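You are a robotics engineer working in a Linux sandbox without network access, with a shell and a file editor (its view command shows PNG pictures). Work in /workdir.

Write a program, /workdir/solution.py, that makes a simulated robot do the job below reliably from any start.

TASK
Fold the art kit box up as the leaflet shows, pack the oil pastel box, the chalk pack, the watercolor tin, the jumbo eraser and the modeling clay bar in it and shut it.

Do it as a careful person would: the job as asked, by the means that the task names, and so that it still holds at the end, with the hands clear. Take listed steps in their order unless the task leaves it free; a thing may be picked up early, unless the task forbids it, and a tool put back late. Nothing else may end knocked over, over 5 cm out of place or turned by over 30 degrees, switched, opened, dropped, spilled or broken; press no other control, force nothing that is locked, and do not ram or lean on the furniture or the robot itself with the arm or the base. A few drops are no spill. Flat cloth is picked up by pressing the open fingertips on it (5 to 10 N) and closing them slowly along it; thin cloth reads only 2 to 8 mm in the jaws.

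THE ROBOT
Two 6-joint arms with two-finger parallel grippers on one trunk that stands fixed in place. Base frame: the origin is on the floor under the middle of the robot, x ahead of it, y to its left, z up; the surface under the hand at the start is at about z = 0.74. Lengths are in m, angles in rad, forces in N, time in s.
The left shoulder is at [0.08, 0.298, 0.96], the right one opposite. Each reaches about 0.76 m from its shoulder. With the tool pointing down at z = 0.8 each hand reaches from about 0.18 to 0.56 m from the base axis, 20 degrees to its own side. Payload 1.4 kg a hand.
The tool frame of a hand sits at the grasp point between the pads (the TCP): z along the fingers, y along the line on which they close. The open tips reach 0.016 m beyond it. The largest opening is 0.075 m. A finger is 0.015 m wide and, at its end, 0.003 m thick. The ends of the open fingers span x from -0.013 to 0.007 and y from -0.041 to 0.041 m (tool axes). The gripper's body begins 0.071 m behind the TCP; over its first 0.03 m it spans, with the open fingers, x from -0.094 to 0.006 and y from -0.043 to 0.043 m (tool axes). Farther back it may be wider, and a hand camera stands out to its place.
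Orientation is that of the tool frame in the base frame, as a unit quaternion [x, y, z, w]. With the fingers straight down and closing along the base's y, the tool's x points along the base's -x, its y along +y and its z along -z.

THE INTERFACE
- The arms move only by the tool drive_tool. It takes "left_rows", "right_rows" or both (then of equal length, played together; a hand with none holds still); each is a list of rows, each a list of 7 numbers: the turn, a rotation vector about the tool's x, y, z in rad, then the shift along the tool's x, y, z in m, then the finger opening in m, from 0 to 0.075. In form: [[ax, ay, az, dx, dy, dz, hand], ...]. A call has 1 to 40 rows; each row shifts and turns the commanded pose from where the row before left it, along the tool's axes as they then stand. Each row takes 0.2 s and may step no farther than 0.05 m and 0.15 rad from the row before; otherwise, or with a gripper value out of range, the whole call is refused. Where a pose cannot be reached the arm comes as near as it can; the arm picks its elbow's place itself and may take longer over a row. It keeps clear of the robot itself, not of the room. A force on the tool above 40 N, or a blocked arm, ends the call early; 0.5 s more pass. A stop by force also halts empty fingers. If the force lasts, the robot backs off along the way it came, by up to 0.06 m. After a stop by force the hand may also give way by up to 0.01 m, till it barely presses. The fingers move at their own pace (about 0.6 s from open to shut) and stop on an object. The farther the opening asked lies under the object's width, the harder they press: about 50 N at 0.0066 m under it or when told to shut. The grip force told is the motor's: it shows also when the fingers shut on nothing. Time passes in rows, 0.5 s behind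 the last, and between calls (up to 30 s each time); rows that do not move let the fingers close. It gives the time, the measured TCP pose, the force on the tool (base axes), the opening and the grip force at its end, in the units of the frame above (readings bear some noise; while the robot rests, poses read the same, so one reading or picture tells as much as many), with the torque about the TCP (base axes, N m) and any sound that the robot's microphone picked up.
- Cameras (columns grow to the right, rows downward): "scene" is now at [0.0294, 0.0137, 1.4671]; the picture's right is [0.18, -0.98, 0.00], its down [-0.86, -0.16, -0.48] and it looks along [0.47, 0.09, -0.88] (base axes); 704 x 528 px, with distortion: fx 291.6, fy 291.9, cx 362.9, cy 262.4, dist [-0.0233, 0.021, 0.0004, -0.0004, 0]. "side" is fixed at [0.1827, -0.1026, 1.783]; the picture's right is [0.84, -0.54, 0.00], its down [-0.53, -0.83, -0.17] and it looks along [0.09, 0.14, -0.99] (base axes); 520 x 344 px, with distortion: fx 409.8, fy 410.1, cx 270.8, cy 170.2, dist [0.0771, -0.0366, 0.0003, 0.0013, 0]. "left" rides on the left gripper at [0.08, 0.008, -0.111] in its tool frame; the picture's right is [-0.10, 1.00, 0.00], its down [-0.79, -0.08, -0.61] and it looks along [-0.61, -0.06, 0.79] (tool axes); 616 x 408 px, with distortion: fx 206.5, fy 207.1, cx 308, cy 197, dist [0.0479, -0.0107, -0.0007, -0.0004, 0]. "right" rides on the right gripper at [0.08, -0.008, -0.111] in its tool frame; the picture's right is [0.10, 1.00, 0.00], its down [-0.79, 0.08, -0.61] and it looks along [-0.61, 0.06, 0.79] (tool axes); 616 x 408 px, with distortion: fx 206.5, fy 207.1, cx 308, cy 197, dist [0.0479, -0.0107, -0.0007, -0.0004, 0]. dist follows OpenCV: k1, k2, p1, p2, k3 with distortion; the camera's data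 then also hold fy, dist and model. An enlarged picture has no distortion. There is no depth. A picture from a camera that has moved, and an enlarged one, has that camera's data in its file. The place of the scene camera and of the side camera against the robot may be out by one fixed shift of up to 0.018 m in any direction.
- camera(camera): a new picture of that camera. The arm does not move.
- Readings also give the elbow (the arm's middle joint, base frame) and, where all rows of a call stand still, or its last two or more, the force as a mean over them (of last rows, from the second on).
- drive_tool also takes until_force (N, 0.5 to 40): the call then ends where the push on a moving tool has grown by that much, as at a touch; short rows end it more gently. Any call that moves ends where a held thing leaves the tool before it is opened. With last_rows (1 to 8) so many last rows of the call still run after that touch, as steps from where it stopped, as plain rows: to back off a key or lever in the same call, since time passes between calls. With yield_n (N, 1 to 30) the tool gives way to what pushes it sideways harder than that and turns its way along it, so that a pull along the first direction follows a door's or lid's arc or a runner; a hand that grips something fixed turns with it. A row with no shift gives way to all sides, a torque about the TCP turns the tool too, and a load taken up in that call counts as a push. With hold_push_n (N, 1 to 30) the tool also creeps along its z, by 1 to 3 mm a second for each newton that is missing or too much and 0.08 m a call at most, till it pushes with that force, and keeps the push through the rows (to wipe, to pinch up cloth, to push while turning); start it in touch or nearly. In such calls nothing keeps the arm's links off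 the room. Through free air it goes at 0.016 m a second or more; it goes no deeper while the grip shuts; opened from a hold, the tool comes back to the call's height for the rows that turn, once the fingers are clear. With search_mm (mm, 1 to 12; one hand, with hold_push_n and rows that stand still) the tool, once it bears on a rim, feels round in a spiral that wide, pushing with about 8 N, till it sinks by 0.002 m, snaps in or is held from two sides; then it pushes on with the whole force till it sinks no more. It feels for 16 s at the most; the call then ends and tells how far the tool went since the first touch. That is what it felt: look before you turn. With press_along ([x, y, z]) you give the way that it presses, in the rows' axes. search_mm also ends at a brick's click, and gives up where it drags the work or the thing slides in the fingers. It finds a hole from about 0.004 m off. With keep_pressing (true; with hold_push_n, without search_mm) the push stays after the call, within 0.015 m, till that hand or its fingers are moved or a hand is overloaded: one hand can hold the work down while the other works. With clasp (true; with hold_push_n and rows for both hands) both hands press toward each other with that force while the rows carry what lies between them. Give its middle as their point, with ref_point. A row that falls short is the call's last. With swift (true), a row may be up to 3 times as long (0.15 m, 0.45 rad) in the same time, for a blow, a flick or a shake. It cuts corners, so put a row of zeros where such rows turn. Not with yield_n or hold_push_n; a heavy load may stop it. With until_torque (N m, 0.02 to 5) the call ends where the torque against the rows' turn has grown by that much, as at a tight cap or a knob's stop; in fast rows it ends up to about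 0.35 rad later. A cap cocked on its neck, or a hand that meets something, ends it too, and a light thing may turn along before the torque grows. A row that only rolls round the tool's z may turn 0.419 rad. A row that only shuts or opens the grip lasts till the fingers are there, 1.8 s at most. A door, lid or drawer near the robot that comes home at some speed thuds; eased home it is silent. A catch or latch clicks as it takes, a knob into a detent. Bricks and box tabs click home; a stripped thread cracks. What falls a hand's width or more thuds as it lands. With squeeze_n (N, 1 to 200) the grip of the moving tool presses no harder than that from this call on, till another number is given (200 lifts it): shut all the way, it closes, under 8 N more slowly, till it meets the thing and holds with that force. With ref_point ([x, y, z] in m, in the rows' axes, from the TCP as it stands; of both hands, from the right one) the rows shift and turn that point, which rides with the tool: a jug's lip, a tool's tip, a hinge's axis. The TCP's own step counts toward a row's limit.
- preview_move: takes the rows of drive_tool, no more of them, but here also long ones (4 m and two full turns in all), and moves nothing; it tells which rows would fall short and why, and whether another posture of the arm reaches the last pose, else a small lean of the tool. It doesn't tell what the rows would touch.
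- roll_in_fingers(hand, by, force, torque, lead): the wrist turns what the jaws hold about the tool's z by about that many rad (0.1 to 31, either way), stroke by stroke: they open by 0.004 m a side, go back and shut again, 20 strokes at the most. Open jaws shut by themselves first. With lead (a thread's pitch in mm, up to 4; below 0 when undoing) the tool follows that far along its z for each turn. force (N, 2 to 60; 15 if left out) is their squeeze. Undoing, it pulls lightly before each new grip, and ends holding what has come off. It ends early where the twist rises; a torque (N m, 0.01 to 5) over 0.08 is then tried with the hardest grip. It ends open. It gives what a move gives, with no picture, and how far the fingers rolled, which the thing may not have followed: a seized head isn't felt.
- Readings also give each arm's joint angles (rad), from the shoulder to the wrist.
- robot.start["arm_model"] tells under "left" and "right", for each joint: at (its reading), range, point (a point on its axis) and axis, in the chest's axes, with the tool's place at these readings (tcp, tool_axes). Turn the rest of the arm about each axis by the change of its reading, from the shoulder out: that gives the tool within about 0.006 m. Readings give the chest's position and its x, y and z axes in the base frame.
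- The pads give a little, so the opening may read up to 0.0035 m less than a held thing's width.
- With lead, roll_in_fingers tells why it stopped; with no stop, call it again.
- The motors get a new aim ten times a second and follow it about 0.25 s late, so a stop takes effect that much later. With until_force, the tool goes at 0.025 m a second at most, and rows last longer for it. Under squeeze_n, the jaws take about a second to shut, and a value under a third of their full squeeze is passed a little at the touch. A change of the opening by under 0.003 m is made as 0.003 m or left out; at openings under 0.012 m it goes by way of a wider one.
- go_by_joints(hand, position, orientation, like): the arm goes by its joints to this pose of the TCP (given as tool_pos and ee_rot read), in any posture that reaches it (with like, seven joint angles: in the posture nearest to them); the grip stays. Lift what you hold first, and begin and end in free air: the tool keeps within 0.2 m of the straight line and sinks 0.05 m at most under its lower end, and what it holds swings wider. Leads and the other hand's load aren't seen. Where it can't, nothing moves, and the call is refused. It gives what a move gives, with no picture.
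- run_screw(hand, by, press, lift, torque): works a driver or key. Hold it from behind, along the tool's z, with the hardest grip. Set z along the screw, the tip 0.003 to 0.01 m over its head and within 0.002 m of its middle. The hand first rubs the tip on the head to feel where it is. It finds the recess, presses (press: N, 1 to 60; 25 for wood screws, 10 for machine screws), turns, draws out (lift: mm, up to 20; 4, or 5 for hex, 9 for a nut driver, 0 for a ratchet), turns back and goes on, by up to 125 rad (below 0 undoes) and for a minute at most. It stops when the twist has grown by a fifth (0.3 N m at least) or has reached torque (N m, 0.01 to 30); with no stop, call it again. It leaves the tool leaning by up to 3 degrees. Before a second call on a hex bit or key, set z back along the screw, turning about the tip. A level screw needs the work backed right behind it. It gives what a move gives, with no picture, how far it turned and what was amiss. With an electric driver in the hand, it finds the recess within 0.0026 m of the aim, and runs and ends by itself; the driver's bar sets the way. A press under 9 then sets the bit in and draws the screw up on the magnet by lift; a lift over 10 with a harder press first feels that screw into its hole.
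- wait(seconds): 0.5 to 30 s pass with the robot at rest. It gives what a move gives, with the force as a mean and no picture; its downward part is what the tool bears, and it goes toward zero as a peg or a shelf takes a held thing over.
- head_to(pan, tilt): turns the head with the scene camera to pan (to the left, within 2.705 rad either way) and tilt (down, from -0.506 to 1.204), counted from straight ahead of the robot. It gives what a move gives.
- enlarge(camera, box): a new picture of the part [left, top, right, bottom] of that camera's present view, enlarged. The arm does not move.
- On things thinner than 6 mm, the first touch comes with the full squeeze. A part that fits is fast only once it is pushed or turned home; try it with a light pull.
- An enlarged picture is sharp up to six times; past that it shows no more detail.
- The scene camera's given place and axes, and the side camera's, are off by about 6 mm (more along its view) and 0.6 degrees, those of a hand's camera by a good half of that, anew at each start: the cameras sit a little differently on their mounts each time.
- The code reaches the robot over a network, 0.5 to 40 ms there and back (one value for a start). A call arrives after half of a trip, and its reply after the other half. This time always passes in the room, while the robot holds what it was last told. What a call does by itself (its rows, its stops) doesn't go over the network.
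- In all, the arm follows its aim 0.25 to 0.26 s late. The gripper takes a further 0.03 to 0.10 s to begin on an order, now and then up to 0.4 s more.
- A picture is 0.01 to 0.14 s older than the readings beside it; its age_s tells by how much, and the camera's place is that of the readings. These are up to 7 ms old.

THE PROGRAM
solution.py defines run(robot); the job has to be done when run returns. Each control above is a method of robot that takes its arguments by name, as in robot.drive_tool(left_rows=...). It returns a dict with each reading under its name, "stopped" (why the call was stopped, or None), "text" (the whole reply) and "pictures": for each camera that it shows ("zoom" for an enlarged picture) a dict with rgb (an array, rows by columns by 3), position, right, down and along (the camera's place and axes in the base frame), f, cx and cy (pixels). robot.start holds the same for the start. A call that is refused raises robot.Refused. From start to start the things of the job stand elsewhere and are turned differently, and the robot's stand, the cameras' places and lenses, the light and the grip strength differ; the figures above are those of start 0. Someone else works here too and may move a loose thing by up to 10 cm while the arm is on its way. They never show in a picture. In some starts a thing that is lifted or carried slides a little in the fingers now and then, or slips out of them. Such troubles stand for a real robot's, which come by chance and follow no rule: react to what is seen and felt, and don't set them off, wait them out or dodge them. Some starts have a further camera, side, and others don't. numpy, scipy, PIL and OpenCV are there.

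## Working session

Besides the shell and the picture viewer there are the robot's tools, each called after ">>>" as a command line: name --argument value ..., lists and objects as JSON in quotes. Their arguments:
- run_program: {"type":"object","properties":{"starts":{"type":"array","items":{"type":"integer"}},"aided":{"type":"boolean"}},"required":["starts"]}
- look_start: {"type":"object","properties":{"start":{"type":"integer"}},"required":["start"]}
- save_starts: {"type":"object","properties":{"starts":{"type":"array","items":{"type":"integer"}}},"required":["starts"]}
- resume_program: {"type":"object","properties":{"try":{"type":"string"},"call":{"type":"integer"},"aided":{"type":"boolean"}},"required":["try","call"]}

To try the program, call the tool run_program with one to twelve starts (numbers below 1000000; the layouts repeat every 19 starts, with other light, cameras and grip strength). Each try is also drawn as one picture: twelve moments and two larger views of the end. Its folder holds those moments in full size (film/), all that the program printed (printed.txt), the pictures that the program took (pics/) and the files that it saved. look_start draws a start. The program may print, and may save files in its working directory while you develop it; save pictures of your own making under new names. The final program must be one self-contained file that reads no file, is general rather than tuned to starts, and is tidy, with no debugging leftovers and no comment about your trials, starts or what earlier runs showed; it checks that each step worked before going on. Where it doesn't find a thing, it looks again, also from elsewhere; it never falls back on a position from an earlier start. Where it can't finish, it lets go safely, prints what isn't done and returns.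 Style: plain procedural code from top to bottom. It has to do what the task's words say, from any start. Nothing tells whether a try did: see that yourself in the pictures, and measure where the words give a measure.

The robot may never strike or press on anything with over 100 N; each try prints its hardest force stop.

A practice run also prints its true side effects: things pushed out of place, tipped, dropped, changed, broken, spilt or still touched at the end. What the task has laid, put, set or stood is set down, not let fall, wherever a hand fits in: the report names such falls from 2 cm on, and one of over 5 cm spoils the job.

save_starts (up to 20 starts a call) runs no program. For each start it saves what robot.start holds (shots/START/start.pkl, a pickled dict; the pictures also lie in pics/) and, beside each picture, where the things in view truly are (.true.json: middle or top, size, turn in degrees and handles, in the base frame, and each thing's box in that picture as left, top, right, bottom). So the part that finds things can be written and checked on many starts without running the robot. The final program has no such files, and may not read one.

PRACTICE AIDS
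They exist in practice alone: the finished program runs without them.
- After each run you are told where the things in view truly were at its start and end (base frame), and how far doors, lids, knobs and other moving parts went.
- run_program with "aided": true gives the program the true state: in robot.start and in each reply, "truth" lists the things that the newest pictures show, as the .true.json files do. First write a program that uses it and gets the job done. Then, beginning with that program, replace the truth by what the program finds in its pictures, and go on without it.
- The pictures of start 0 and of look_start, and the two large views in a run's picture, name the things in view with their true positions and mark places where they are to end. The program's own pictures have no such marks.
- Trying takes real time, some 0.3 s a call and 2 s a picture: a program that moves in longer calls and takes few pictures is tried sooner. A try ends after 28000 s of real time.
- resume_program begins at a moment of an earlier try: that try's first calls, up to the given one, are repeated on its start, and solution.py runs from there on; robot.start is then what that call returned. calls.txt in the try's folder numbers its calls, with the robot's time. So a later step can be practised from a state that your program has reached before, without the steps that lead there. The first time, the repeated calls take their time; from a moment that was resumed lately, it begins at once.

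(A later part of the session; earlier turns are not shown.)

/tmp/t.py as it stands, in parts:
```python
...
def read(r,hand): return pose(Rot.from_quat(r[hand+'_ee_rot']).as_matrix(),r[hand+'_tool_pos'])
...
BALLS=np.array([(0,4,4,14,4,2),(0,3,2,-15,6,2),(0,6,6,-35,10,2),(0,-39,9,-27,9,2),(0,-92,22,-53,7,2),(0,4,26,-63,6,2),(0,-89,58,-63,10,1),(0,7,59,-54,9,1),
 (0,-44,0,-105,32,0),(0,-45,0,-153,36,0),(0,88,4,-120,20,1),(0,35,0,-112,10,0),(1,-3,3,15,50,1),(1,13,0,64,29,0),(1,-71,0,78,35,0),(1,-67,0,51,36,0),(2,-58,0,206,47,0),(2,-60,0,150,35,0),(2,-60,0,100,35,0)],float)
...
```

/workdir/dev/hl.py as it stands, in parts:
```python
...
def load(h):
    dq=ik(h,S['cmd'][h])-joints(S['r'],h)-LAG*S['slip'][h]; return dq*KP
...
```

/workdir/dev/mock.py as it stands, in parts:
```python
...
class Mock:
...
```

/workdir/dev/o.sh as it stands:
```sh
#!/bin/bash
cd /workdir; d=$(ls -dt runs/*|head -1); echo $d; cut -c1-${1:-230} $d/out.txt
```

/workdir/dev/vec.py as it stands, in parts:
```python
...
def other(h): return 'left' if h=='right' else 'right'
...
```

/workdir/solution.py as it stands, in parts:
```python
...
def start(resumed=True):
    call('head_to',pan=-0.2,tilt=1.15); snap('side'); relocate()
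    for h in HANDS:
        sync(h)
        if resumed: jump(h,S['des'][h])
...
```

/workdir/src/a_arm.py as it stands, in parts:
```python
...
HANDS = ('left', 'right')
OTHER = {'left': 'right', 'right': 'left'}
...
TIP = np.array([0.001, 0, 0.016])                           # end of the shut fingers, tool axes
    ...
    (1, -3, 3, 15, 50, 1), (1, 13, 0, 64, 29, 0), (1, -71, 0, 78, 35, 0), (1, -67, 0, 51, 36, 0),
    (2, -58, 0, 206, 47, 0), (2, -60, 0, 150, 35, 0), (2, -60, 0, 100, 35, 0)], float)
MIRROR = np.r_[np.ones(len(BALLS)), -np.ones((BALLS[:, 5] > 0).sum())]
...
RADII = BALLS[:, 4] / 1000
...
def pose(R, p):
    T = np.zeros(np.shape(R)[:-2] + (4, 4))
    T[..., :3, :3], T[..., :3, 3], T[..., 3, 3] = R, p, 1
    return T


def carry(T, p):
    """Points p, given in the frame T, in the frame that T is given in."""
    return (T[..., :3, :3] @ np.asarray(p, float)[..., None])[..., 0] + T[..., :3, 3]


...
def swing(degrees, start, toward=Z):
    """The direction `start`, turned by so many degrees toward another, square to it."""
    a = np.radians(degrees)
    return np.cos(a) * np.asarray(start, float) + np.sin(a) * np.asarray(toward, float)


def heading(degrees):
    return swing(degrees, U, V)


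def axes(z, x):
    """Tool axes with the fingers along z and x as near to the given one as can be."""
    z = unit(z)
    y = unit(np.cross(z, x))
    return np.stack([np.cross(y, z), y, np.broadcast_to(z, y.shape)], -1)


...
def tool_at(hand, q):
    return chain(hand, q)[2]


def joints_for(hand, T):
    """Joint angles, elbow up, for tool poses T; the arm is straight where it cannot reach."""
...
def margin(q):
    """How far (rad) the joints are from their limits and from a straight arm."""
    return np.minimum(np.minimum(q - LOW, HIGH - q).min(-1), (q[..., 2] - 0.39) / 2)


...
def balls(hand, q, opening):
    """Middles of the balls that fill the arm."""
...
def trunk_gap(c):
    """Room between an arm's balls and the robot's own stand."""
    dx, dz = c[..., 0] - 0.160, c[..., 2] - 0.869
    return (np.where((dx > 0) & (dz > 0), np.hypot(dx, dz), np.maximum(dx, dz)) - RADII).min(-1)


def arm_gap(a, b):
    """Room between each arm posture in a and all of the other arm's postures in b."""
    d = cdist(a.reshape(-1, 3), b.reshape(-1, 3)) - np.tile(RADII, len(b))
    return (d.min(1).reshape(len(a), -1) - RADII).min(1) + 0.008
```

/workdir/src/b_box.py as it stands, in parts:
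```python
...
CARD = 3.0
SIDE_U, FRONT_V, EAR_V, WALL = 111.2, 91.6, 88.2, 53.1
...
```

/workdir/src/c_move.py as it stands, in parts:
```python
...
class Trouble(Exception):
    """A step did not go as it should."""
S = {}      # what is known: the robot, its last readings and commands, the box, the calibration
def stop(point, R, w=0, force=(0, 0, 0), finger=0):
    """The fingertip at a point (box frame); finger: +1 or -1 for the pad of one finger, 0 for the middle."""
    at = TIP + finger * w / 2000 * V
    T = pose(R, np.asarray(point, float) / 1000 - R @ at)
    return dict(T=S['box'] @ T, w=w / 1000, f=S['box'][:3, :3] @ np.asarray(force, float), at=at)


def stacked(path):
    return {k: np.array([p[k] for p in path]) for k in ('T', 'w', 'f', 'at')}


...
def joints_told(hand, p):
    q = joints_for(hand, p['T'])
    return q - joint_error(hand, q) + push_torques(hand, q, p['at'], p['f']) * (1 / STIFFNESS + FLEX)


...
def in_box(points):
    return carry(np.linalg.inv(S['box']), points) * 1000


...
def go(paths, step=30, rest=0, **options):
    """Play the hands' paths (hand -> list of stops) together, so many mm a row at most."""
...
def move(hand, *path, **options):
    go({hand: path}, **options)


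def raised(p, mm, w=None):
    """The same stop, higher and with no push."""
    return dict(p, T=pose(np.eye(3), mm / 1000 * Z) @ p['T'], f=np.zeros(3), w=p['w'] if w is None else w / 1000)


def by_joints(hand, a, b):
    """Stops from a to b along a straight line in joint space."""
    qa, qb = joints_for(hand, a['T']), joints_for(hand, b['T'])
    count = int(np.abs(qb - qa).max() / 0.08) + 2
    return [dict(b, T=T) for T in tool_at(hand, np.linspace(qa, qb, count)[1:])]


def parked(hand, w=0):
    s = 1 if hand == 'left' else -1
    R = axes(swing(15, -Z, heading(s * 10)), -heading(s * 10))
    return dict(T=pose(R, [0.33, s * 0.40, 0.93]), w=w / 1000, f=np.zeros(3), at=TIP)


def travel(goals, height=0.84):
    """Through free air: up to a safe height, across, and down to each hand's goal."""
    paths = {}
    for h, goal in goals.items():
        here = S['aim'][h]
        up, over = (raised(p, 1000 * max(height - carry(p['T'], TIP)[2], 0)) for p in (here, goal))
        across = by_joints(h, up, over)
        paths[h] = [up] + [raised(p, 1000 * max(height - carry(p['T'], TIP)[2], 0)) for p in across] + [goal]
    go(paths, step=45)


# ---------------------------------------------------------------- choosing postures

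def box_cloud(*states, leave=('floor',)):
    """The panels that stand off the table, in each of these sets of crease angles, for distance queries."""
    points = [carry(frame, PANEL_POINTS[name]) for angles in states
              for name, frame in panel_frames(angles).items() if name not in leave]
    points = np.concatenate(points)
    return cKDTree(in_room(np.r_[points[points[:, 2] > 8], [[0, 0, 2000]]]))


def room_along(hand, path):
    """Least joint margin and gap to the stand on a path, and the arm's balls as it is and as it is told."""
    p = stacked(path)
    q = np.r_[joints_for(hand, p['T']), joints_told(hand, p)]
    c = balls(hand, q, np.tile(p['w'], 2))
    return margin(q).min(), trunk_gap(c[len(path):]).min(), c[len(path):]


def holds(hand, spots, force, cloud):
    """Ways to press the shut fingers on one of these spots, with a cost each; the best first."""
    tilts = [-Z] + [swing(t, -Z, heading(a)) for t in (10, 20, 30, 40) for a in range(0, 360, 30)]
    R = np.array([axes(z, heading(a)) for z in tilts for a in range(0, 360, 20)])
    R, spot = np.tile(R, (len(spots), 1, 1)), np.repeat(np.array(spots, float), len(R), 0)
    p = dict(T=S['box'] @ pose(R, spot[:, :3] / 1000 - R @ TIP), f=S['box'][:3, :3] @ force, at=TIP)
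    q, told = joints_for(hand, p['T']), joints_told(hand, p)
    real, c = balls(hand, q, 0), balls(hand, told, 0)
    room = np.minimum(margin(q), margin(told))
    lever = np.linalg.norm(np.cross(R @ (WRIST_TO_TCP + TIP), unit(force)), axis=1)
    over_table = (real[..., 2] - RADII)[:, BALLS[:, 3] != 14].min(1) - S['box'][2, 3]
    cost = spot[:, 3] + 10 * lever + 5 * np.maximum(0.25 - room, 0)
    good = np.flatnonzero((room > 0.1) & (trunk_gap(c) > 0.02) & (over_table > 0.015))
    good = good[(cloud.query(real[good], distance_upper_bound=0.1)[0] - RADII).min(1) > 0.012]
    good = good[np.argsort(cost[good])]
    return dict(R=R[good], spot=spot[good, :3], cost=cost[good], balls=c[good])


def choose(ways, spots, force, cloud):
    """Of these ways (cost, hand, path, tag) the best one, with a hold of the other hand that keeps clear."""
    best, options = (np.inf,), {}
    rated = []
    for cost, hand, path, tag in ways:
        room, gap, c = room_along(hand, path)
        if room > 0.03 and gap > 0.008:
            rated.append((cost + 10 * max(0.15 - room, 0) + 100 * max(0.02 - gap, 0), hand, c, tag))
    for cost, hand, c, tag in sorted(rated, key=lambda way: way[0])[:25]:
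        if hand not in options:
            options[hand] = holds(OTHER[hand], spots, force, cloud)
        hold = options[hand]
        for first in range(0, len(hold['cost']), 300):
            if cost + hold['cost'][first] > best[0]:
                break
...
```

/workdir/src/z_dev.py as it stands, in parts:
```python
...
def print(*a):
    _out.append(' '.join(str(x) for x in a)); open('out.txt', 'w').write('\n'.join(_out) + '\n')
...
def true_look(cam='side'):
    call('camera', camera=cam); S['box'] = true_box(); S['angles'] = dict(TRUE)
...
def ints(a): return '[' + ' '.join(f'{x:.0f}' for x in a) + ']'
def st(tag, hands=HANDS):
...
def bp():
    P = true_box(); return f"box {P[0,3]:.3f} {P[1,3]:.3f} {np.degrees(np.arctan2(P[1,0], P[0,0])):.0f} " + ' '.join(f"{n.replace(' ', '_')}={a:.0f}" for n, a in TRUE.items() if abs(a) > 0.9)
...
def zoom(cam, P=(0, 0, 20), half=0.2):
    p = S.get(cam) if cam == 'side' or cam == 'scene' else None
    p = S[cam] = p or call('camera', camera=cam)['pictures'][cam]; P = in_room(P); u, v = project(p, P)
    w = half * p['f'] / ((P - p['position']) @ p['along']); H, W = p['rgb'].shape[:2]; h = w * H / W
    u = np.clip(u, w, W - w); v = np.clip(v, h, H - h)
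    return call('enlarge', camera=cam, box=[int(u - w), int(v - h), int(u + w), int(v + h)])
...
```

View /tmp/a.png

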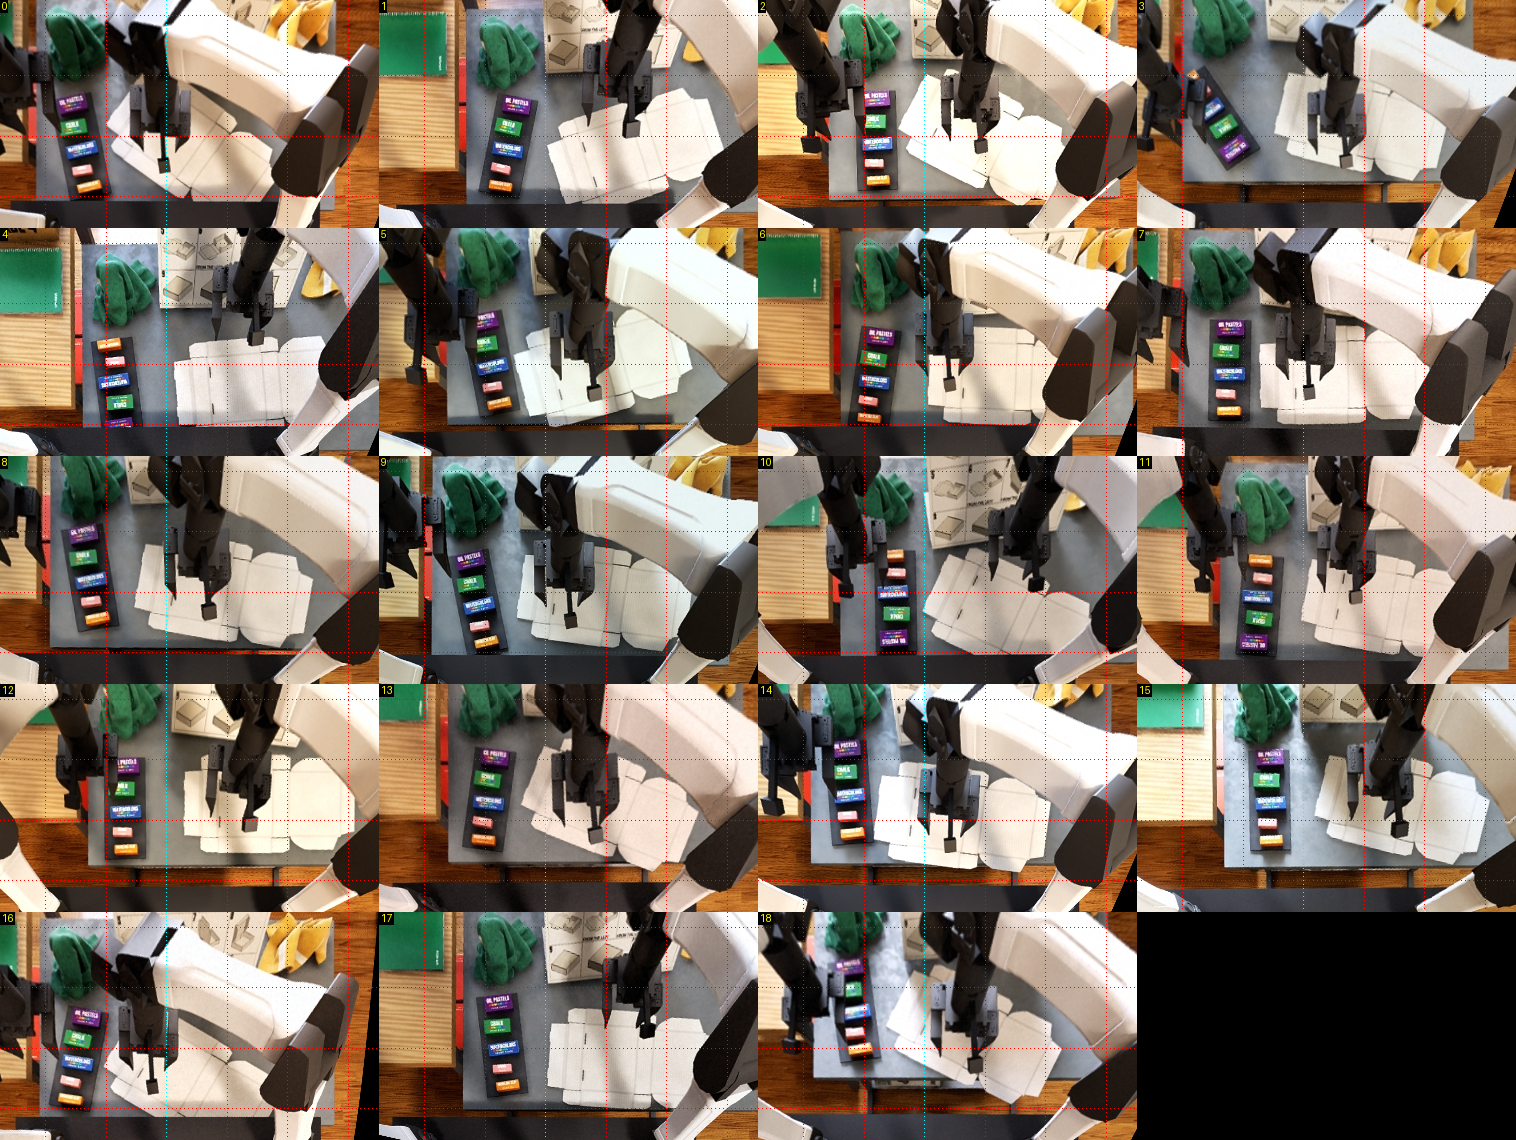

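```bash
cd /workdir/src; cat > e_fold.py <<'E'

# ---------------------------------------------------------------- folding

def pad(point, out, along, lean, slant, yaw=0, w=75, force=(0, 0, 0)):
    """The pad of the finger on the side `out` at a point. The tool's x lies about along `along`;
    the wrist leans by `lean` toward `out` and by `slant` toward `along`."""
    out, along = swing(yaw, out, along), swing(yaw, along, -out)
    down = swing(slant, -Z, -along)
    R = axes(swing(lean, down, -out), swing(slant, along, -Z))
    return stop(point, R, w, force, np.sign(R[:, 1] @ out))


def press_on(hand, spot, R, force):
    """Set the shut fingers gently on a spot and lean on it."""
    spot = spot + S['floor'][hand] * Z
    move(hand, stop(spot + 8 * Z, R))
    move(hand, stop(spot - Z, R), step=2.5)
    move(hand, stop(spot, R, force=force))
    return lambda f: stop(spot, R, force=f)


def side_stops(hand, out, along, v, slant):
    """The ways of the finger that folds a side wall: to its edge, up with it, under it, and over."""
    def at(d, z):
        return (SIDE_U + d) * out + v * V + (z + S['floor'][hand]) * Z

    def low(point, force=(0, 0, 0)):
        return pad(point, out, along, 6, slant, 12 * np.sign(slant), force=force)

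    def lifted(angle, share=1):
        push = -10.5 * swing(angle, out) + min(1 + angle / 3.5, 5.5) * swing(angle + 90, out)
        return low(at(0, 0) + edge * swing(angle, out), share * push)

    def under(d, z, force=(0, 0, 0), w=75):
        return pad(at(d, z), out, along, 4, slant, w=w, force=force)

    edge = 52.6
    return dict(
        near=[low(at(edge + 8, 12))],
        land=[low(at(edge + 8, -1.5))],
        push=[low(at(edge + 3, -1), -2 * Z), low(at(edge, -1), -2 * Z - 10 * out)],
        lift=[lifted(a) for a in range(6, 43, 6)],
        ease=[lifted(30, 0.5), lifted(20, 0), low(at(edge + 8, 14)), under(edge + 8, 10), under(edge + 8, 5)],
        fold=[under(edge - 2, 5, -2 * out), under(edge - 2, 6, -5 * out), under(40, 22, -5 * out + Z),
              under(20, 28, -5 * out, 60), under(0, 28, -5 * out, 30), under(-24, 26, -4.5 * out - 2.5 * Z, 20)],
        leave=[under(-10, 30, -2 * out, 20), under(12, 32, w=45), under(28, 40, w=45), under(28, 80, w=45)])


def plan_side(side):
    out = U if side == 'far' else -U
    ways = []
    for hand in HANDS:
        for along in (V, -V):
            for v in (-40, 0, 40):
                for slant in (8, 16, 24, -8, -16, -24):
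                    stops = side_stops(hand, out, along, v, slant)
                    path = stops['push'] + stops['lift'][2::2] + stops['fold'][1::2]
                    ways.append((abs(slant - 8) / 25 + abs(v) / 200, hand, path, stops))
    spots = [(*(u * out + v * V + CARD * Z), (30 - u) / 200 + abs(v) / 100) for u in (-20, 5, 30) for v in (-25, 0, 25)]
    return choose(ways, spots, -20 * Z, box_cloud(S['angles']))


def fold_side(side):
    out = U if side == 'far' else -U
    cost, hand, stops, spot, R, gap = plan_side(side)
    print('plan', side, round(cost, 2), hand, ints(in_box(carry(stops['land'][0]['T'], TIP))), (S['box'][:3, :3].T @ stops['land'][0]['T'][:3, [0, 2]]).T.round(2).tolist(), spot, R[:, [0, 2]].T.round(2).tolist(), round(gap, 3))
    holder = OTHER[hand]
    travel({hand: stops['near'][0], holder: stop(spot + 12 * Z, R)})
    hold = press_on(holder, spot, R, -20 * Z)
    move(hand, *stops['land'], step=3)
    go({hand: stops['push'], holder: [hold(-20 * Z), hold(-20 * Z + 3 * out)]}); st('push')
    move(hand, *stops['lift']); st('lift')
    go({hand: stops['ease'], holder: [hold(-20 * Z + 1.5 * out), hold(-18 * Z)]}); st('off')
    move(hand, *stops['fold']); st('fold')
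    move(hand, *stops['leave'])
    move(holder, hold(0 * Z), raised(hold(0 * Z), 70)); st('end')
E
cat > x1.py <<'E'
def main():
    travel({h: parked(h) for h in HANDS}); true_look()
    fold_side('far')
    travel({h: parked(h) for h in HANDS}); true_look(); print(bp())
    fold_side('near')
    travel({h: parked(h) for h in HANDS}); true_look(); zoom('side')
E
cat > b.sh <<'E'
#!/bin/bash
cd /workdir; e=$1; shift; cat src/a_arm.py src/b_box.py src/c_move.py src/e_fold.py src/z_dev.py src/$e.py > solution.py; python3 -m py_compile solution.py && python3 dev/mock.py 9 "$@"
E
chmod +x b.sh; sed -i "s/grep -E \\\\'margin|hold\\\\' out.txt/grep -E \\\\'plan|TROUBLE\\\\' out.txt/" ../dev/mock.py; tail -1 ../dev/mock.py; time ./b.sh x1
```

```text
    runpy.run_path('/workdir/solution.py')['run'](m); print('mock ok',m.n,'calls',round(m.t),'s'); os.system('grep -E \'plan|TROUBLE\' out.txt | head -20')
plan far 1.27 right [135 7 -1] [[-0.2, -0.94, -0.28], [-0.05, 0.29, -0.96]] [-20.   0.   3.] [[0.29, 0.89, -0.36], [0.25, -0.43, -0.87]] 0.025
plan near 1.78 right [-135 -33 -1] [[0.21, -0.97, -0.14], [0.07, 0.16, -0.98]] [20. 25.  3.] [[-0.95, 0.26, -0.15], [-0.0, -0.5, -0.87]] 0.024
mock ok 32 calls 56 s
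real	0m2.324s
user	0m2.356s
sys	0m0.146s
```

>>> run_program --starts '[9]' --aided true

```text
start 9: the program ran to its end; ended at 15 s after 13 calls; force stops 0; side effects: art box is still touched; picture: runs/032_start9/film.png
truly, at the start (base frame, m): art kit box middle [0.394, -0.123, 0.741], turned 172.0 degrees; oil pastel box middle [0.494, 0.243, 0.754], turned -76.0 degrees; art kit box inside top [0.394, -0.125, 0.743], turned 172.0 degrees; chalk pack middle [0.416, 0.239, 0.755], turned -80.0 degrees; watercolor tin middle [0.347, 0.213, 0.753], turned -76.0 degrees; jumbo eraser middle [0.281, 0.212, 0.754], turned -80.0 degrees; modeling clay bar middle [0.227, 0.188, 0.755], turned -76.0 degrees; art kit box right side middle [0.257, -0.105, 0.741], turned to 0.0 degrees (shut 90.0, open 0.0); art kit box right front ear middle [0.273, 0.012, 0.741], turned to -0.0 degrees (shut 90.0, open 0.0); art kit box front wall middle [0.41, -0.006, 0.741], turned to -0.0 degrees (shut 90.0, open 0.0); art kit box wall top middle [0.414, 0.024, 0.741], turned to -0.0 degrees (shut 90.0, open 0.0); supplies mat middle [0.366, 0.223, 0.742], turned -78.0 degrees; art kit box right back ear middle [0.242, -0.221, 0.741], turned to 0.0 degrees (shut 90.0, open 0.0); art kit box inner wall middle [0.418, 0.053, 0.741], turned to -0.0 degrees (shut 90.0, open 0.0); art kit box back wall middle [0.378, -0.24, 0.741], turned to -0.0 degrees (shut 90.0, open 0.0); art kit box left front ear middle [0.546, -0.025, 0.741], turned to -0.0 degrees (shut 90.0, open 0.0)
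truly, at the end (base frame, m): art kit box middle [0.396, -0.125, 0.741], turned 172.0 degrees; oil pastel box middle [0.494, 0.243, 0.754], turned -76.0 degrees; art kit box inside top [0.395, -0.126, 0.743], turned 172.0 degrees; chalk pack middle [0.416, 0.239, 0.755], turned -80.0 degrees; watercolor tin middle [0.347, 0.213, 0.753], turned -76.0 degrees; jumbo eraser middle [0.281, 0.212, 0.754], turned -80.0 degrees; modeling clay bar middle [0.227, 0.188, 0.755], turned -76.0 degrees; art kit box left side middle [0.533, -0.143, 0.742], turned to 0.0 degrees (shut 90.0, open 0.0); art kit box right side middle [0.259, -0.106, 0.742], turned to 0.0 degrees (shut 90.0, open 0.0); art kit box front wall middle [0.412, -0.008, 0.742], turned to 0.0 degrees (shut 90.0, open 0.0); art kit box left front ear middle [0.548, -0.027, 0.742], turned to 0.0 degrees (shut 90.0, open 0.0); art kit box left back ear middle [0.517, -0.26, 0.742], turned to 0.0 degrees (shut 90.0, open 0.0); art kit box back wall middle [0.38, -0.242, 0.742], turned to 0.0 degrees (shut 90.0, open 0.0); art kit box wall top middle [0.416, 0.022, 0.742], turned to -0.0 degrees (shut 90.0, open 0.0); art kit box right front ear middle [0.275, 0.01, 0.742], turned to 0.0 degrees (shut 90.0, open 0.0); art kit box right back ear middle [0.243, -0.223, 0.742], turned to 0.0 degrees (shut 90.0, open 0.0)
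truly, parts that move: art kit box right side turns from 90 (shut) to 0 (open) degrees: 0 at the start, 0 to 0 on the way, 0 at the end; art kit box right front ear turns from 90 (shut) to 0 (open) degrees: -0 at the start, -0 to -0 on the way, 0 at the end; art kit box front wall turns from 90 (shut) to 0 (open) degrees: -0 at the start, -0 to -0 on the way, 0 at the end; art kit box wall top turns from 90 (shut) to 0 (open) degrees: -0 at the start, -0 to -0 on the way, -0 at the end; art kit box right back ear turns from 90 (shut) to 0 (open) degrees: 0 at the start, 0 to 0 on the way, 0 at the end; art kit box inner wall turns from 90 (shut) to 0 (open) degrees: -0 at the start, -0 to -0 on the way, -0 at the end; art kit box back wall turns from 90 (shut) to 0 (open) degrees: -0 at the start, -0 to -0 on the way, 0 at the end; art kit box left front ear turns from 90 (shut) to 0 (open) degrees: -0 at the start, -0 to -0 on the way, 0 at the end
```

```bash
cd /workdir; dev/o.sh
```

```text
runs/032_start9
plan far 1.27 right [135 7 -1] [[-0.2, -0.94, -0.28], [-0.05, 0.29, -0.96]] [-20.   0.   3.] [[0.29, 0.89, -0.36], [0.25, -0.43, -0.87]] 0.025
TROUBLE 8 stopped: stopped in row 7 (left hand): the arm was blocked (hand on something outside); the commanded pose is now the measured one
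box 0.396 -0.125 -8 
```

```bash
cd /workdir; python3 - <<'E'
import pickle,numpy as np
exec(open('src/a_arm.py').read())
np.set_printoptions(precision=3,suppress=True,linewidth=200)
L=pickle.load(open('runs/032_start9/log.pkl','rb'))
print(L[8]['r']['text'][:900]); print(np.array(L[8]['kw']['left_rows']))
T=L[8]['told']['left']; q0=joints_for('left',T)
for a in L[8]['kw']['left_rows']:
    T=T@pose(Rotation.from_rotvec(a[:3]).as_matrix(),a[3:6]); print(T[:3,3],np.degrees(joints_for('left',T)-q0))
print(L[7]['r']['left_tool_pos'])
E
```

```text
time: 14.9
left_tool_pos: [0.3689, -0.1238, 0.7637]
left_ee_rot: [0.805, 0.53, -0.045, 0.262]
left_force: [-0.3, -1.0, 0.9]
left_moment: [-0.05, -0.01, 0.0]
left_gripper_width: 0.0
left_grasp_force: 39.3
left_joint angles: [0.981, 0.852, 0.0, 1.588, 0.171, 1.478, -0.972]
left_elbow: [0.1819, 0.118, 1.1338]
right_tool_pos: [0.5274, -0.1419, 0.7701]
right_ee_rot: [-0.574, 0.803, 0.137, 0.081]
right_force: [-0.3, -0.2, 0.2]
right_moment: [0.02, 0.0, 0.01]
right_gripper_width: 0.0745
right_grasp_force: 0.1
right_joint angles: [0.291, 1.122, 0.0, 0.929, 1.023, 1.258, -0.939]
right_elbow: [0.3071, -0.226, 1.0741]
left joints allow a turn about the tool's z of: [1.047, -3.142]
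chest position: [0.0001, 0.0, 0.96]
chest axes: [[1.0, 0.0001, 0.0], [-0.0001, 1.0, 0.0], [0.0, 0.0, 1.0]]
head pan, tilt: [-0.199, 1.15]
stops so far: 1
stopped in row 7 (left hand): the arm was blocked (hand on somethin
[[ 0.053  0.031 -0.011  0.012 -0.017  0.005  0.   ]
 [ 0.053  0.032 -0.011  0.011 -0.017  0.005  0.   ]
 [ 0.053  0.032 -0.012  0.011 -0.017  0.005  0.   ]
 [ 0.053  0.032 -0.012  0.011 -0.017  0.006  0.   ]
 [ 0.053  0.032 -0.012  0.011 -0.016  0.006  0.   ]
 [ 0.052  0.033 -0.012  0.011 -0.016  0.006  0.   ]
 [ 0.052  0.033 -0.013  0.011 -0.016  0.006  0.   ]]
[ 0.356 -0.105  0.735] [-0.     0.951  0.662  1.943 -0.243  0.274]
[ 0.346 -0.092  0.722] [-0.     1.903  1.325  3.886 -0.486  0.548]
[ 0.336 -0.078  0.709] [-0.     2.854  1.988  5.829 -0.729  0.823]
[ 0.325 -0.064  0.698] [-0.     3.806  2.651  7.772 -0.972  1.097]
[ 0.315 -0.05   0.687] [-0.     4.757  3.314  9.715 -1.215  1.371]
[ 0.304 -0.036  0.678] [-0.     5.709  3.977 11.658 -1.458  1.645]
[ 0.293 -0.021  0.67 ] [-0.     6.661  4.64  13.601 -1.701  1.919]
[0.3683, -0.1213, 0.7632]
```

```bash
cd /workdir/src; python3 - <<'E'
s=open('c_move.py').read()
a=s.index('def room_along'); 
s=s[:a]+'''def room_along(hand, path):
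    """Least joint margin and gap to the stand on a path, and the arm's balls as it is and as it is told."""
    p = stacked(path)
    q = np.array([joints_for(hand, p['T']), joints_told(hand, p)])
    c = balls(hand, q, p['w'])
    return margin(q).min(), trunk_gap(c).min(), c


def holds(hand, spots, force, cloud):
    """Ways to press the shut fingers on one of these spots (u, v, z, cost), the best first."""
    tilts = [-Z] + [swing(t, -Z, heading(a)) for t in (8, 16, 24, 32, 40) for a in range(0, 360, 30)]
    R = np.array([axes(z, heading(a)) for z in tilts for a in range(0, 360, 20)])
    R, spot = np.tile(R, (len(spots), 1, 1)), np.repeat(np.array(spots, float), len(R), 0)
    p = dict(T=S['box'] @ pose(R, spot[:, :3] / 1000 - R @ TIP), f=S['box'][:3, :3] @ force, at=TIP)
    q = np.array([joints_for(hand, p['T']), joints_told(hand, p)])
    room = margin(q).min(0)
    beyond = np.linalg.norm(np.diff(tool_at(hand, q)[..., :3, 3], axis=0)[0], axis=1)
    cost = spot[:, 3] + 10 * beyond + 5 * np.maximum(0.25 - room, 0)
    good = np.flatnonzero((room > 0.1) & (beyond < 0.1))
    good = good[np.argsort(cost[good])]
    c = balls(hand, q[:, good], 0)
    over_table = (c[0, :, :, 2] - RADII)[:, BALLS[:, 3] != 14].min(1) - S['box'][2, 3]
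    off_box = (cloud.query(c[0], distance_upper_bound=0.1)[0] - RADII).min(1)
    free = (trunk_gap(c).min(0) > 0.02) & (over_table > 0.015) & (off_box > 0.012)
    return dict(R=R[good[free]], spot=spot[good[free], :3], cost=cost[good[free]], balls=c[:, free])


def choose(ways, spots, force, cloud):
    """Of these ways (cost, hand, path, tag) the best one, with a hold of the other hand that keeps clear."""
    rated = []
    for cost, hand, path, tag in ways:
        room, gap, c = room_along(hand, path)
        if room > 0.03 and gap > 0.008:
            rated.append((cost + 10 * max(0.15 - room, 0) + 100 * max(0.02 - gap, 0), hand, c, tag))
    best, options = (np.inf,), {}
    for cost, hand, c, tag in sorted(rated, key=lambda way: way[0])[:40]:
        if hand not in options:
            options[hand] = holds(OTHER[hand], spots, force, cloud)
        hold = options[hand]
        for first in range(0, min(len(hold['cost']), 3000), 300):
            part = slice(first, first + 300)
            if cost + hold['cost'][first] > best[0]:
                break
            gap = np.minimum(arm_gap(hold['balls'][0, part], c[0]), arm_gap(hold['balls'][1, part], c[1]))
            total = cost + hold['cost'][part] + 100 * np.maximum(0.022 - gap, 0) + 1e3 * (gap < 0.01)
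            k = total.argmin()
            if total[k] < best[0]:
                best = (total[k], hand, tag, hold['spot'][first + k], hold['R'][first + k], gap[k])
    if best[0] > 1e3:
        raise Trouble('no posture found')
    return best

'''
open('c_move.py','w').write(s)
s=open('e_fold.py').read()
s=s.replace('-20 * Z','-18 * Z').replace("for v in (-25, 0, 25)]","for v in (-30, 0, 30)]")
open('e_fold.py','w').write(s)
E
time ./b.sh x1
```

```text
plan far 1.54 right [135 7 -1] [[-0.2, -0.94, -0.28], [-0.05, 0.29, -0.96]] [-20.   0.   3.] [[-0.15, 0.99, -0.06], [0.41, 0.0, -0.91]] 0.036
plan near 1.53 left [-135 47 2] [[-0.21, 0.97, 0.14], [0.07, 0.16, -0.98]] [-5.  0.  3.] [[-0.5, 0.87, -0.0], [-0.35, -0.2, -0.91]] 0.025
TROUBLE 17 the right hand cannot reach
mock ok 17 calls 30 s
real	0m1.994s
user	0m1.964s
sys	0m0.178s
```

```bash
cd /workdir/src; python3 - <<'E'
s=open('c_move.py').read()
a=s.index('def travel'); b=s.index('# ---------------------------------------------------------------- choosing')
s=s[:a]+'''def aloft(hand, p, height):
    """The stop raised to this height at least, as near to that as the joints allow."""
    p = raised(p, 1000 * max(height - carry(p['T'], TIP)[2], 0))
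    q = np.clip(joints_for(hand, p['T']), LOW + [0.1, 0.1, 0.5, 0.1, 0.1, 0.05], HIGH - [0.1, 0.1, 0.1, 0.1, 0.1, 0.05])
    return dict(p, T=tool_at(hand, q))


def travel(goals, height=0.84):
    """Through free air: up to a safe height, across, and down to each hand's goal."""
    paths = {}
    for h, goal in goals.items():
        up, over = aloft(h, S['aim'][h], height), aloft(h, goal, height)
        paths[h] = [up] + [aloft(h, p, height) for p in by_joints(h, up, over)] + [goal]
    go(paths, step=45)


'''+s[b:]
open('c_move.py','w').write(s)
E
time ./b.sh x1
```

```text
plan far 1.54 right [135 7 -1] [[-0.2, -0.94, -0.28], [-0.05, 0.29, -0.96]] [-20.   0.   3.] [[-0.15, 0.99, -0.06], [0.41, 0.0, -0.91]] 0.036
plan near 1.53 left [-135 47 2] [[-0.21, 0.97, 0.14], [0.07, 0.16, -0.98]] [-5.  0.  3.] [[-0.5, 0.87, -0.0], [-0.35, -0.2, -0.91]] 0.025
call 18 {'ARMS': np.float64(-0.026)}
call 29 {'ARMS': np.float64(-0.002)}
mock ok 32 calls 58 s
real	0m2.213s
user	0m2.173s
sys	0m0.205s
```

```bash
cd /workdir/src; python3 - <<'E'
s=open('c_move.py').read()
a=s.index('def by_joints'); b=s.index('def parked')
s=s[:a]+s[b:]
a=s.index('def travel'); b=s.index('# ---------------------------------------------------------------- choosing')
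s=s[:a]+'''def flight(hand, start, goal, height, count):
    """Up to a safe height, across by the joints, and down to the goal."""
    up, over = aloft(hand, start, height), aloft(hand, goal, height)
    q = np.linspace(joints_for(hand, up['T']), joints_for(hand, over['T']), count + 1)[1:]
    return [up] + [aloft(hand, dict(over, T=T), height) for T in tool_at(hand, q)] + [goal]


def least_gap(starts, paths):
    """Least room between the arms while they play these paths together."""
    count, c = max(len(path) for path in paths.values()), {}
    for h in HANDS:
        path = [starts[h]] + paths.get(h, [])
        p = stacked(path + path[-1:] * (count + 1 - len(path)))
        q = joints_told(h, p)
        c[h] = balls(h, np.linspace(q[:-1], q[1:], 4)[1:], np.maximum(p['w'][:-1], p['w'][1:]))
    apart = np.linalg.norm(c['left'][..., None, :] - c['right'][..., None, :, :], axis=-1)
    return (apart - RADII - RADII[:, None]).min() + 0.008


def travel(goals, height=0.84):
    """Take hands (hand -> stop) through free air: together if there is room, else one after the other."""
    orders = [[goals]]
    for h in HANDS:
        mine, others = ({k: goals.get(k, S['aim'][k])} for k in (h, OTHER[h]))
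        orders += [[mine, others], [{h: parked(h)}, others, mine]]
    rated = []
    for order in orders[:1] if len(goals) == 1 else orders:
        now, legs, gap = dict(S['aim']), [], 1
        for leg in order:
            turns = max(np.abs(joints_for(h, now[h]['T']) - joints_for(h, leg[h]['T'])).max() for h in leg)
            legs.append({h: flight(h, now[h], leg[h], height, int(turns / 0.1) + 1) for h in leg})
            gap = min(gap, least_gap(now, legs[-1]))
            now.update(leg)
        rated.append((min(gap, 0.02) - 0.001 * len(legs), legs))
    for paths in max(rated, key=lambda way: way[0])[1]:
        go(paths, step=45)


'''+s[b:]
open('c_move.py','w').write(s)
s=open('e_fold.py').read()
s=s.replace("path = stops['push'] + stops['lift'][2::2] + stops['fold'][1::2]","path = stops['push'] + stops['lift'][2::2] + stops['fold'][1::2] + stops['leave'][:1]")
s=s.replace("under(28, 40, w=45), under(28, 80, w=45)])","under(45, 45, w=45)])").replace("move(holder, hold(0 * Z), raised(hold(0 * Z), 70)); st('end')","move(holder, hold(0 * Z), raised(hold(0 * Z), 10)); st('end')")
open('e_fold.py','w').write(s)
E
time ./b.sh x1
```

```text
plan far 1.54 right [135 7 -1] [[-0.2, -0.94, -0.28], [-0.05, 0.29, -0.96]] [-20.   0.   3.] [[-0.15, 0.99, -0.06], [0.41, 0.0, -0.91]] 0.036
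plan near 1.53 left [-135 47 2] [[-0.21, 0.97, 0.14], [0.07, 0.16, -0.98]] [-5.  0.  3.] [[-0.5, 0.87, -0.0], [-0.35, -0.2, -0.91]] 0.025
mock ok 35 calls 70 s
real	0m2.624s
user	0m2.634s
sys	0m0.145s
```

>>> run_program --starts '[9]' --aided true

```text
start 9: the program ran to its end; ended at 5 s after 6 calls; force stops 0; side effects: none; picture: runs/033_start9/film.png
truly, at the start (base frame, m): art kit box middle [0.394, -0.123, 0.741], turned 172.0 degrees; oil pastel box middle [0.494, 0.243, 0.754], turned -76.0 degrees; art kit box inside top [0.394, -0.125, 0.743], turned 172.0 degrees; chalk pack middle [0.416, 0.239, 0.755], turned -80.0 degrees; watercolor tin middle [0.347, 0.213, 0.753], turned -76.0 degrees; jumbo eraser middle [0.281, 0.212, 0.754], turned -80.0 degrees; modeling clay bar middle [0.227, 0.188, 0.755], turned -76.0 degrees; art kit box right side middle [0.257, -0.105, 0.741], turned to 0.0 degrees (shut 90.0, open 0.0); art kit box right front ear middle [0.273, 0.012, 0.741], turned to -0.0 degrees (shut 90.0, open 0.0); art kit box front wall middle [0.41, -0.006, 0.741], turned to -0.0 degrees (shut 90.0, open 0.0); art kit box wall top middle [0.414, 0.024, 0.741], turned to -0.0 degrees (shut 90.0, open 0.0); supplies mat middle [0.366, 0.223, 0.742], turned -78.0 degrees; art kit box right back ear middle [0.242, -0.221, 0.741], turned to 0.0 degrees (shut 90.0, open 0.0); art kit box inner wall middle [0.418, 0.053, 0.741], turned to -0.0 degrees (shut 90.0, open 0.0); art kit box back wall middle [0.378, -0.24, 0.741], turned to -0.0 degrees (shut 90.0, open 0.0); art kit box left front ear middle [0.546, -0.025, 0.741], turned to -0.0 degrees (shut 90.0, open 0.0)
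truly, at the end (base frame, m): art kit box middle [0.394, -0.123, 0.741], turned 172.0 degrees; oil pastel box middle [0.494, 0.243, 0.754], turned -76.0 degrees; art kit box inside top [0.394, -0.125, 0.743], turned 172.0 degrees; chalk pack middle [0.416, 0.239, 0.755], turned -80.0 degrees; watercolor tin middle [0.347, 0.213, 0.753], turned -76.0 degrees; jumbo eraser middle [0.281, 0.212, 0.754], turned -80.0 degrees; modeling clay bar middle [0.227, 0.188, 0.755], turned -76.0 degrees; art kit box lid middle [0.363, -0.352, 0.741], turned to 0.0 degrees (shut 90.0, open 0.0); art kit box lid flap middle [0.349, -0.46, 0.741], turned to 0.0 degrees (shut 90.0, open 0.0); art kit box right lid wing middle [0.236, -0.339, 0.741], turned to 0.0 degrees (shut 90.0, open 0.0); art kit box left lid wing middle [0.49, -0.373, 0.741], turned to 0.0 degrees (shut 90.0, open 0.0); art kit box back wall middle [0.378, -0.24, 0.741], turned to -0.0 degrees (shut 90.0, open 0.0); supplies mat middle [0.366, 0.223, 0.742], turned -78.0 degrees; art kit box right back ear middle [0.242, -0.221, 0.741], turned to 0.0 degrees (shut 90.0, open 0.0); art kit box left back ear middle [0.515, -0.258, 0.741], turned to 0.0 degrees (shut 90.0, open 0.0); art kit box right side middle [0.257, -0.105, 0.741], turned to 0.0 degrees (shut 90.0, open 0.0)
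truly, parts that move: art kit box right side turns from 90 (shut) to 0 (open) degrees: 0 at the start, 0 to 0 on the way, 0 at the end; art kit box right front ear turns from 90 (shut) to 0 (open) degrees: -0 at the start, -0 to -0 on the way, -0 at the end; art kit box front wall turns from 90 (shut) to 0 (open) degrees: -0 at the start, -0 to -0 on the way, -0 at the end; art kit box wall top turns from 90 (shut) to 0 (open) degrees: -0 at the start, -0 to -0 on the way, -0 at the end; art kit box right back ear turns from 90 (shut) to 0 (open) degrees: 0 at the start, 0 to 0 on the way, 0 at the end; art kit box inner wall turns from 90 (shut) to 0 (open) degrees: -0 at the start, -0 to -0 on the way, -0 at the end; art kit box back wall turns from 90 (shut) to 0 (open) degrees: -0 at the start, -0 to -0 on the way, -0 at the end; art kit box left front ear turns from 90 (shut) to 0 (open) degrees: -0 at the start, -0 to -0 on the way, -0 at the end
```

```bash
cd /workdir; dev/o.sh
```

```text
runs/033_start9
plan far 1.54 right [135 7 -1] [[-0.2, -0.94, -0.28], [-0.05, 0.29, -0.96]] [-20.   0.   3.] [[-0.15, 0.99, -0.06], [0.41, 0.0, -0.91]] 0.036
TROUBLE 4 no way for the arms: left hand would fall short: row 19 (row 19: the arm would meet the other arm; short by 0.014 m and 0.035 rad; another posture of the arm reaches the last pose)
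right hand would fall short: row 19 (row
box 0.394 -0.123 -8 
```

```bash
cd /workdir; cat dev/guardfit.py | head -60; cat > /tmp/t.py <<'E'
import runpy,sys,pickle,glob,json
sys.path.insert(0,'/workdir/dev')
import numpy as np, mock, os
st=pickle.load(open('/workdir/shots/9/start.pkl','rb'))
st['truth']=[t for f in glob.glob(f'/workdir/shots/*/pics/*.true.json')+glob.glob(f'/workdir/shots/9/pics/*.true.json') for t in json.load(open(f))['things']]
os.chdir('/tmp/mock'); G=runpy.run_path('/workdir/solution.py'); m=mock.Mock(st); n=[0]
def pm(**k):
    n[0]+=1
    if n[0]==2:
        T=dict(m.T)
        for i in range(len(k['left_rows'])):
            c={}
            for h in T:
                a=k[h+'_rows'][i]; T[h]=T[h]@G['pose'](G['Rotation'].from_rotvec(a[:3]).as_matrix(),a[3:6]); c[h]=G['balls'](h,G['joints_for'](h,T[h]),a[6])
            R=G['RADII']; d=np.linalg.norm(c['left'][:,None]-c['right'][None],axis=2)-R[:,None]-R; i0,j0=np.unravel_index(d.argmin(),d.shape)
            if i>13: print(i+1,round(d.min()+0.008,3),G['BALLS'][i0],G['BALLS'][j0],T['left'][:3,3].round(3),T['right'][:3,3].round(3))
    return {'text':''}
m.preview_move=pm; G['run'](m)
E
python3 /tmp/t.py
```

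```text
import pickle,sys,re
sys.path.insert(0,'dev')
from kin import *
from scipy.optimize import least_squares
np.set_printoptions(precision=3,suppress=True,linewidth=200)
def frames(h,T,w):
    q=ik(h,T)
    if q is None: return None
    pts,ax,_=chain(h,q); R1=rz(SIGN[h][0]*q[0]); R2=R1@ry(q[1]); R3=R2@ry(q[2]); R4=R3@ry(q[3])
    return np.array([T,pose(R4,pts[3]),pose(R3,pts[2])]),w
body=[];arm=[]
for T,w,t in pickle.load(open('runs/013_start9/prev.pkl','rb')):
    m=re.search(r"\(row (\d+): the arm would meet the robot's body; short by ([\d.]+) m",t)
    if not m or int(m[1])<2: continue
    T=T.copy(); T[0,3]-=0.006*(int(m[1])-1)-float(m[2]); body.append(frames('right',T,w))
for TL,Ts,w,t in pickle.load(open('runs/015_start9/prev.pkl','rb')):
    m=re.search(r"\(row (\d+): the arm would meet the other arm; short by ([\d.]+) m",t)
    if m and int(m[1])>1 and t.startswith('right'):
        i=int(m[1])-1; T=Ts[i].copy(); d=Ts[1][:3,3]-Ts[0][:3,3]; T[:3,3]-=d/0.007*float(m[2]); arm.append((frames('left',TL,w[0]),frames('right',T,w[1]),1))
    elif 'every row' in t:
        for i in (26,32,38):
            f=frames('right',Ts[i],w[1])
            if f: arm.append((frames('left',TL,w[0]),f,0))
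# frame, x,y,z,r, mirror(0 none,1 mirrored,2 finger)
S0=[(0,0.002,0.001,0.010,0.005,2),(0,0.0,0.003,-0.012,0.008,2),(0,-0.0,0.012,-0.04,0.016,2),(0,-0.04,0.01,-0.035,0.014,2),(0,-0.08,0.015,-0.06,0.016,2),(0,-0.005,0.02,-0.06,0.016,2),
    (0,-0.08,0.04,-0.075,0.016,1),(0,-0.01,0.04,-0.075,0.016,1),(0,-0.044,0,-0.1,0.034,0),(0,-0.044,0,-0.13,0.034,0),(0,-0.044,0,-0.166,0.036,0),
    (0,0.085,0.008,-0.12,0.02,1),(0,0.035,0,-0.115,0.012,0),
    (1,0,0.015,0,0.04,1),(1,0.03,0,0.074,0.03,0),(1,-0.06,0,0.074,0.038,0),(1,-0.05,0,0.035,0.035,0),(2,-0.06,0,0.2,0.035,0),(2,-0.06,0,0.15,0.035,0),(2,-0.06,0,0.1,0.035,0)]
S0=np.array(S0,float); fr=S0[:,0].astype(int); mir=S0[:,5]
def spheres(F,w,P):
    """F (n,3,4,4)"""
    out=[];rad=[]
    for sgn in (1,-1):
        sel=np.ones(len(P),bool) if sgn==1 else mir>0
        c=np.broadcast_to(P[sel,:3],(len(F),sel.sum(),3)).copy()
        c[:,:,1]=sgn*(c[:,:,1]+(mir[sel]==2)*w[:,None]/2)
        G=F[:,fr[sel]]; out.append(np.einsum('nkij,nkj->nki',G[:,:,:3,:3],c)+G[:,:,:3,3]); rad.append(P[sel,3])
    return np.concatenate(out,1),np.concatenate(rad)
FB=np.array([b[0] for b in body]); WB=np.array([b[1] for b in body])
FL=np.array([a[0][0] for a in arm]); WL=np.array([a[0][1] for a in arm]); FR=np.array([a[1][0] for a in arm]); WR=np.array([a[1][1] for a in arm]); hit=np.array([a[2] for a in arm])
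def smin(d,k): m=d.min(1); return m-k*np.log(np.exp(-(d-m[:,None])/k).sum(1)) if k else m
def res(p,k):
    P=p[3:].reshape(-1,4).copy(); P[mir==0,1]=0
    c,r=spheres(FB,WB,P); dx=c[...,0]-p[0]; dz=c[...,2]-p[1]
    b=smin(np.where((dx>0)&(dz>0),np.hypot(dx,dz),np.maximum(dx,dz))-r,k)
    cl,r=spheres(FL,WL,P); cr,r=spheres(FR,WR,P)
    D=np.sqrt(np.maximum((cl**2).sum(2)[:,:,None]+(cr**2).sum(2)[:,None,:]-2*cl@cr.transpose(0,2,1),1e-9))-r[:,None]-r[None]
    a=smin(D.reshape(len(D),-1),k)-p[2]
    return b,np.where(hit==1,a,np.minimum(a,0))
p0=np.r_[0.165,0.88,0.005,S0[:,1:5].ravel()]; p=p0
for k in (0.002,0):
    s=least_squares(lambda p:np.r_[*res(p,k),0.25*(p-p0)*np.r_[0.1,0.1,2,np.ones(len(p)-3)]],p,loss='soft_l1',f_scale=0.006,max_nfev=20); p=s.x
b,a=res(p,0); print(p[:3]); print(np.c_[fr,p[3:].reshape(-1,4)*1000,mir].round(0))
print(np.percentile(b*1000,[0,5,25,50,75,95,100]),np.percentile(a[hit==1]*1000,[0,5,25,50,75,95,100]),np.sort(a[hit==0])[:10]*1000)
np.save('dev/guard.npy',np.r_[p[:3],np.c_[fr,p[3:].reshape(-1,4),mir].ravel()])
15 0.025 [  0. -89.  58. -63.  10.   1.] [  0. -89.  58. -63.  10.   1.] [ 0.43  -0.027  0.881] [ 0.519 -0.199  0.884]
16 0.037 [  0. -89.  58. -63.  10.   1.] [  0. -89.  58. -63.  10.   1.] [ 0.42  -0.048  0.876] [ 0.522 -0.187  0.879]
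17 0.026 [  0. -89.  58. -63.  10.   1.] [  0.   4.  26. -63.   6.   2.] [ 0.408 -0.067  0.872] [ 0.523 -0.175  0.873]
18 0.031 [  0. -89.  58. -63.  10.   1.] [  0.   4.  26. -63.   6.   2.] [ 0.395 -0.087  0.867] [ 0.525 -0.163  0.868]
19 0.038 [  1. -67.   0.  51.  36.   0.] [  2. -60.   0. 100.  35.   0.] [ 0.38  -0.105  0.861] [ 0.525 -0.151  0.862]
20 0.054 [  1. -67.   0.  51.  36.   0.] [  2. -60.   0. 100.  35.   0.] [ 0.365 -0.124  0.856] [ 0.526 -0.139  0.856]
21 0.071 [  0.   7.  59. -54.   9.   1.] [  0.   4.  26. -63.   6.   2.] [ 0.364 -0.123  0.809] [ 0.525 -0.139  0.808]
22 0.071 [  0.   7.  59. -54.   9.   1.] [  0.   4.  26. -63.   6.   2.] [ 0.364 -0.122  0.766] [ 0.525 -0.139  0.764]
```

```bash
cd /workdir/src; python3 - <<'E'
s=open('a_arm.py').read()
s=s.replace("(2, -60, 0, 100, 35, 0)], float)","(2, -60, 0, 100, 35, 0),\n    (2, -58, 0, 50, 40, 0), (2, -45, 0, 5, 45, 0), (2, 0, 0, 0, 52, 0)], float)")
open('a_arm.py','w').write(s)
E
cd ..; python3 - <<'E'
s=open('solution.py').read()
s=s.replace("(2, -60, 0, 100, 35, 0)], float)","(2, -60, 0, 100, 35, 0),\n    (2, -58, 0, 50, 40, 0), (2, -45, 0, 5, 45, 0), (2, 0, 0, 0, 52, 0)], float)")
s=s.replace("def arm_gap(a, b):","def arm_gap(a, b):\n    a=a.copy(); a[...,19:22,2]+=5")
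s=s.replace("    return (apart - RADII - RADII[:, None]).min() + 0.008","    apart[...,19:22,:]+=1; apart[...,19:22]+=1; return (apart - RADII - RADII[:, None]).min() + 0.008").replace("    d = cdist(a.reshape","    b=b.copy(); b[...,19:22,2]-=5\n    d = cdist(a.reshape")
open('solution.py','w').write(s)
E
python3 /tmp/t.py
```

```text
15 0.025 [  0. -89.  58. -63.  10.   1.] [  0. -89.  58. -63.  10.   1.] [ 0.43  -0.027  0.881] [ 0.519 -0.199  0.884]
16 0.037 [  0. -89.  58. -63.  10.   1.] [  0. -89.  58. -63.  10.   1.] [ 0.42  -0.048  0.876] [ 0.522 -0.187  0.879]
17 0.026 [  0. -89.  58. -63.  10.   1.] [  0.   4.  26. -63.   6.   2.] [ 0.408 -0.067  0.872] [ 0.523 -0.175  0.873]
18 0.021 [  1. -67.   0.  51.  36.   0.] [ 2.  0.  0.  0. 52.  0.] [ 0.395 -0.087  0.867] [ 0.525 -0.163  0.868]
19 -0.009 [  1. -67.   0.  51.  36.   0.] [ 2.  0.  0.  0. 52.  0.] [ 0.38  -0.105  0.861] [ 0.525 -0.151  0.862]
20 -0.035 [  1. -67.   0.  51.  36.   0.] [ 2.  0.  0.  0. 52.  0.] [ 0.365 -0.124  0.856] [ 0.526 -0.139  0.856]
21 0.005 [ 1. -3.  3. 15. 50.  1.] [ 2.  0.  0.  0. 52.  0.] [ 0.364 -0.123  0.809] [ 0.525 -0.139  0.808]
22 0.027 [ 1. -3.  3. 15. 50.  1.] [ 2.  0.  0.  0. 52.  0.] [ 0.364 -0.122  0.766] [ 0.525 -0.139  0.764]
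```

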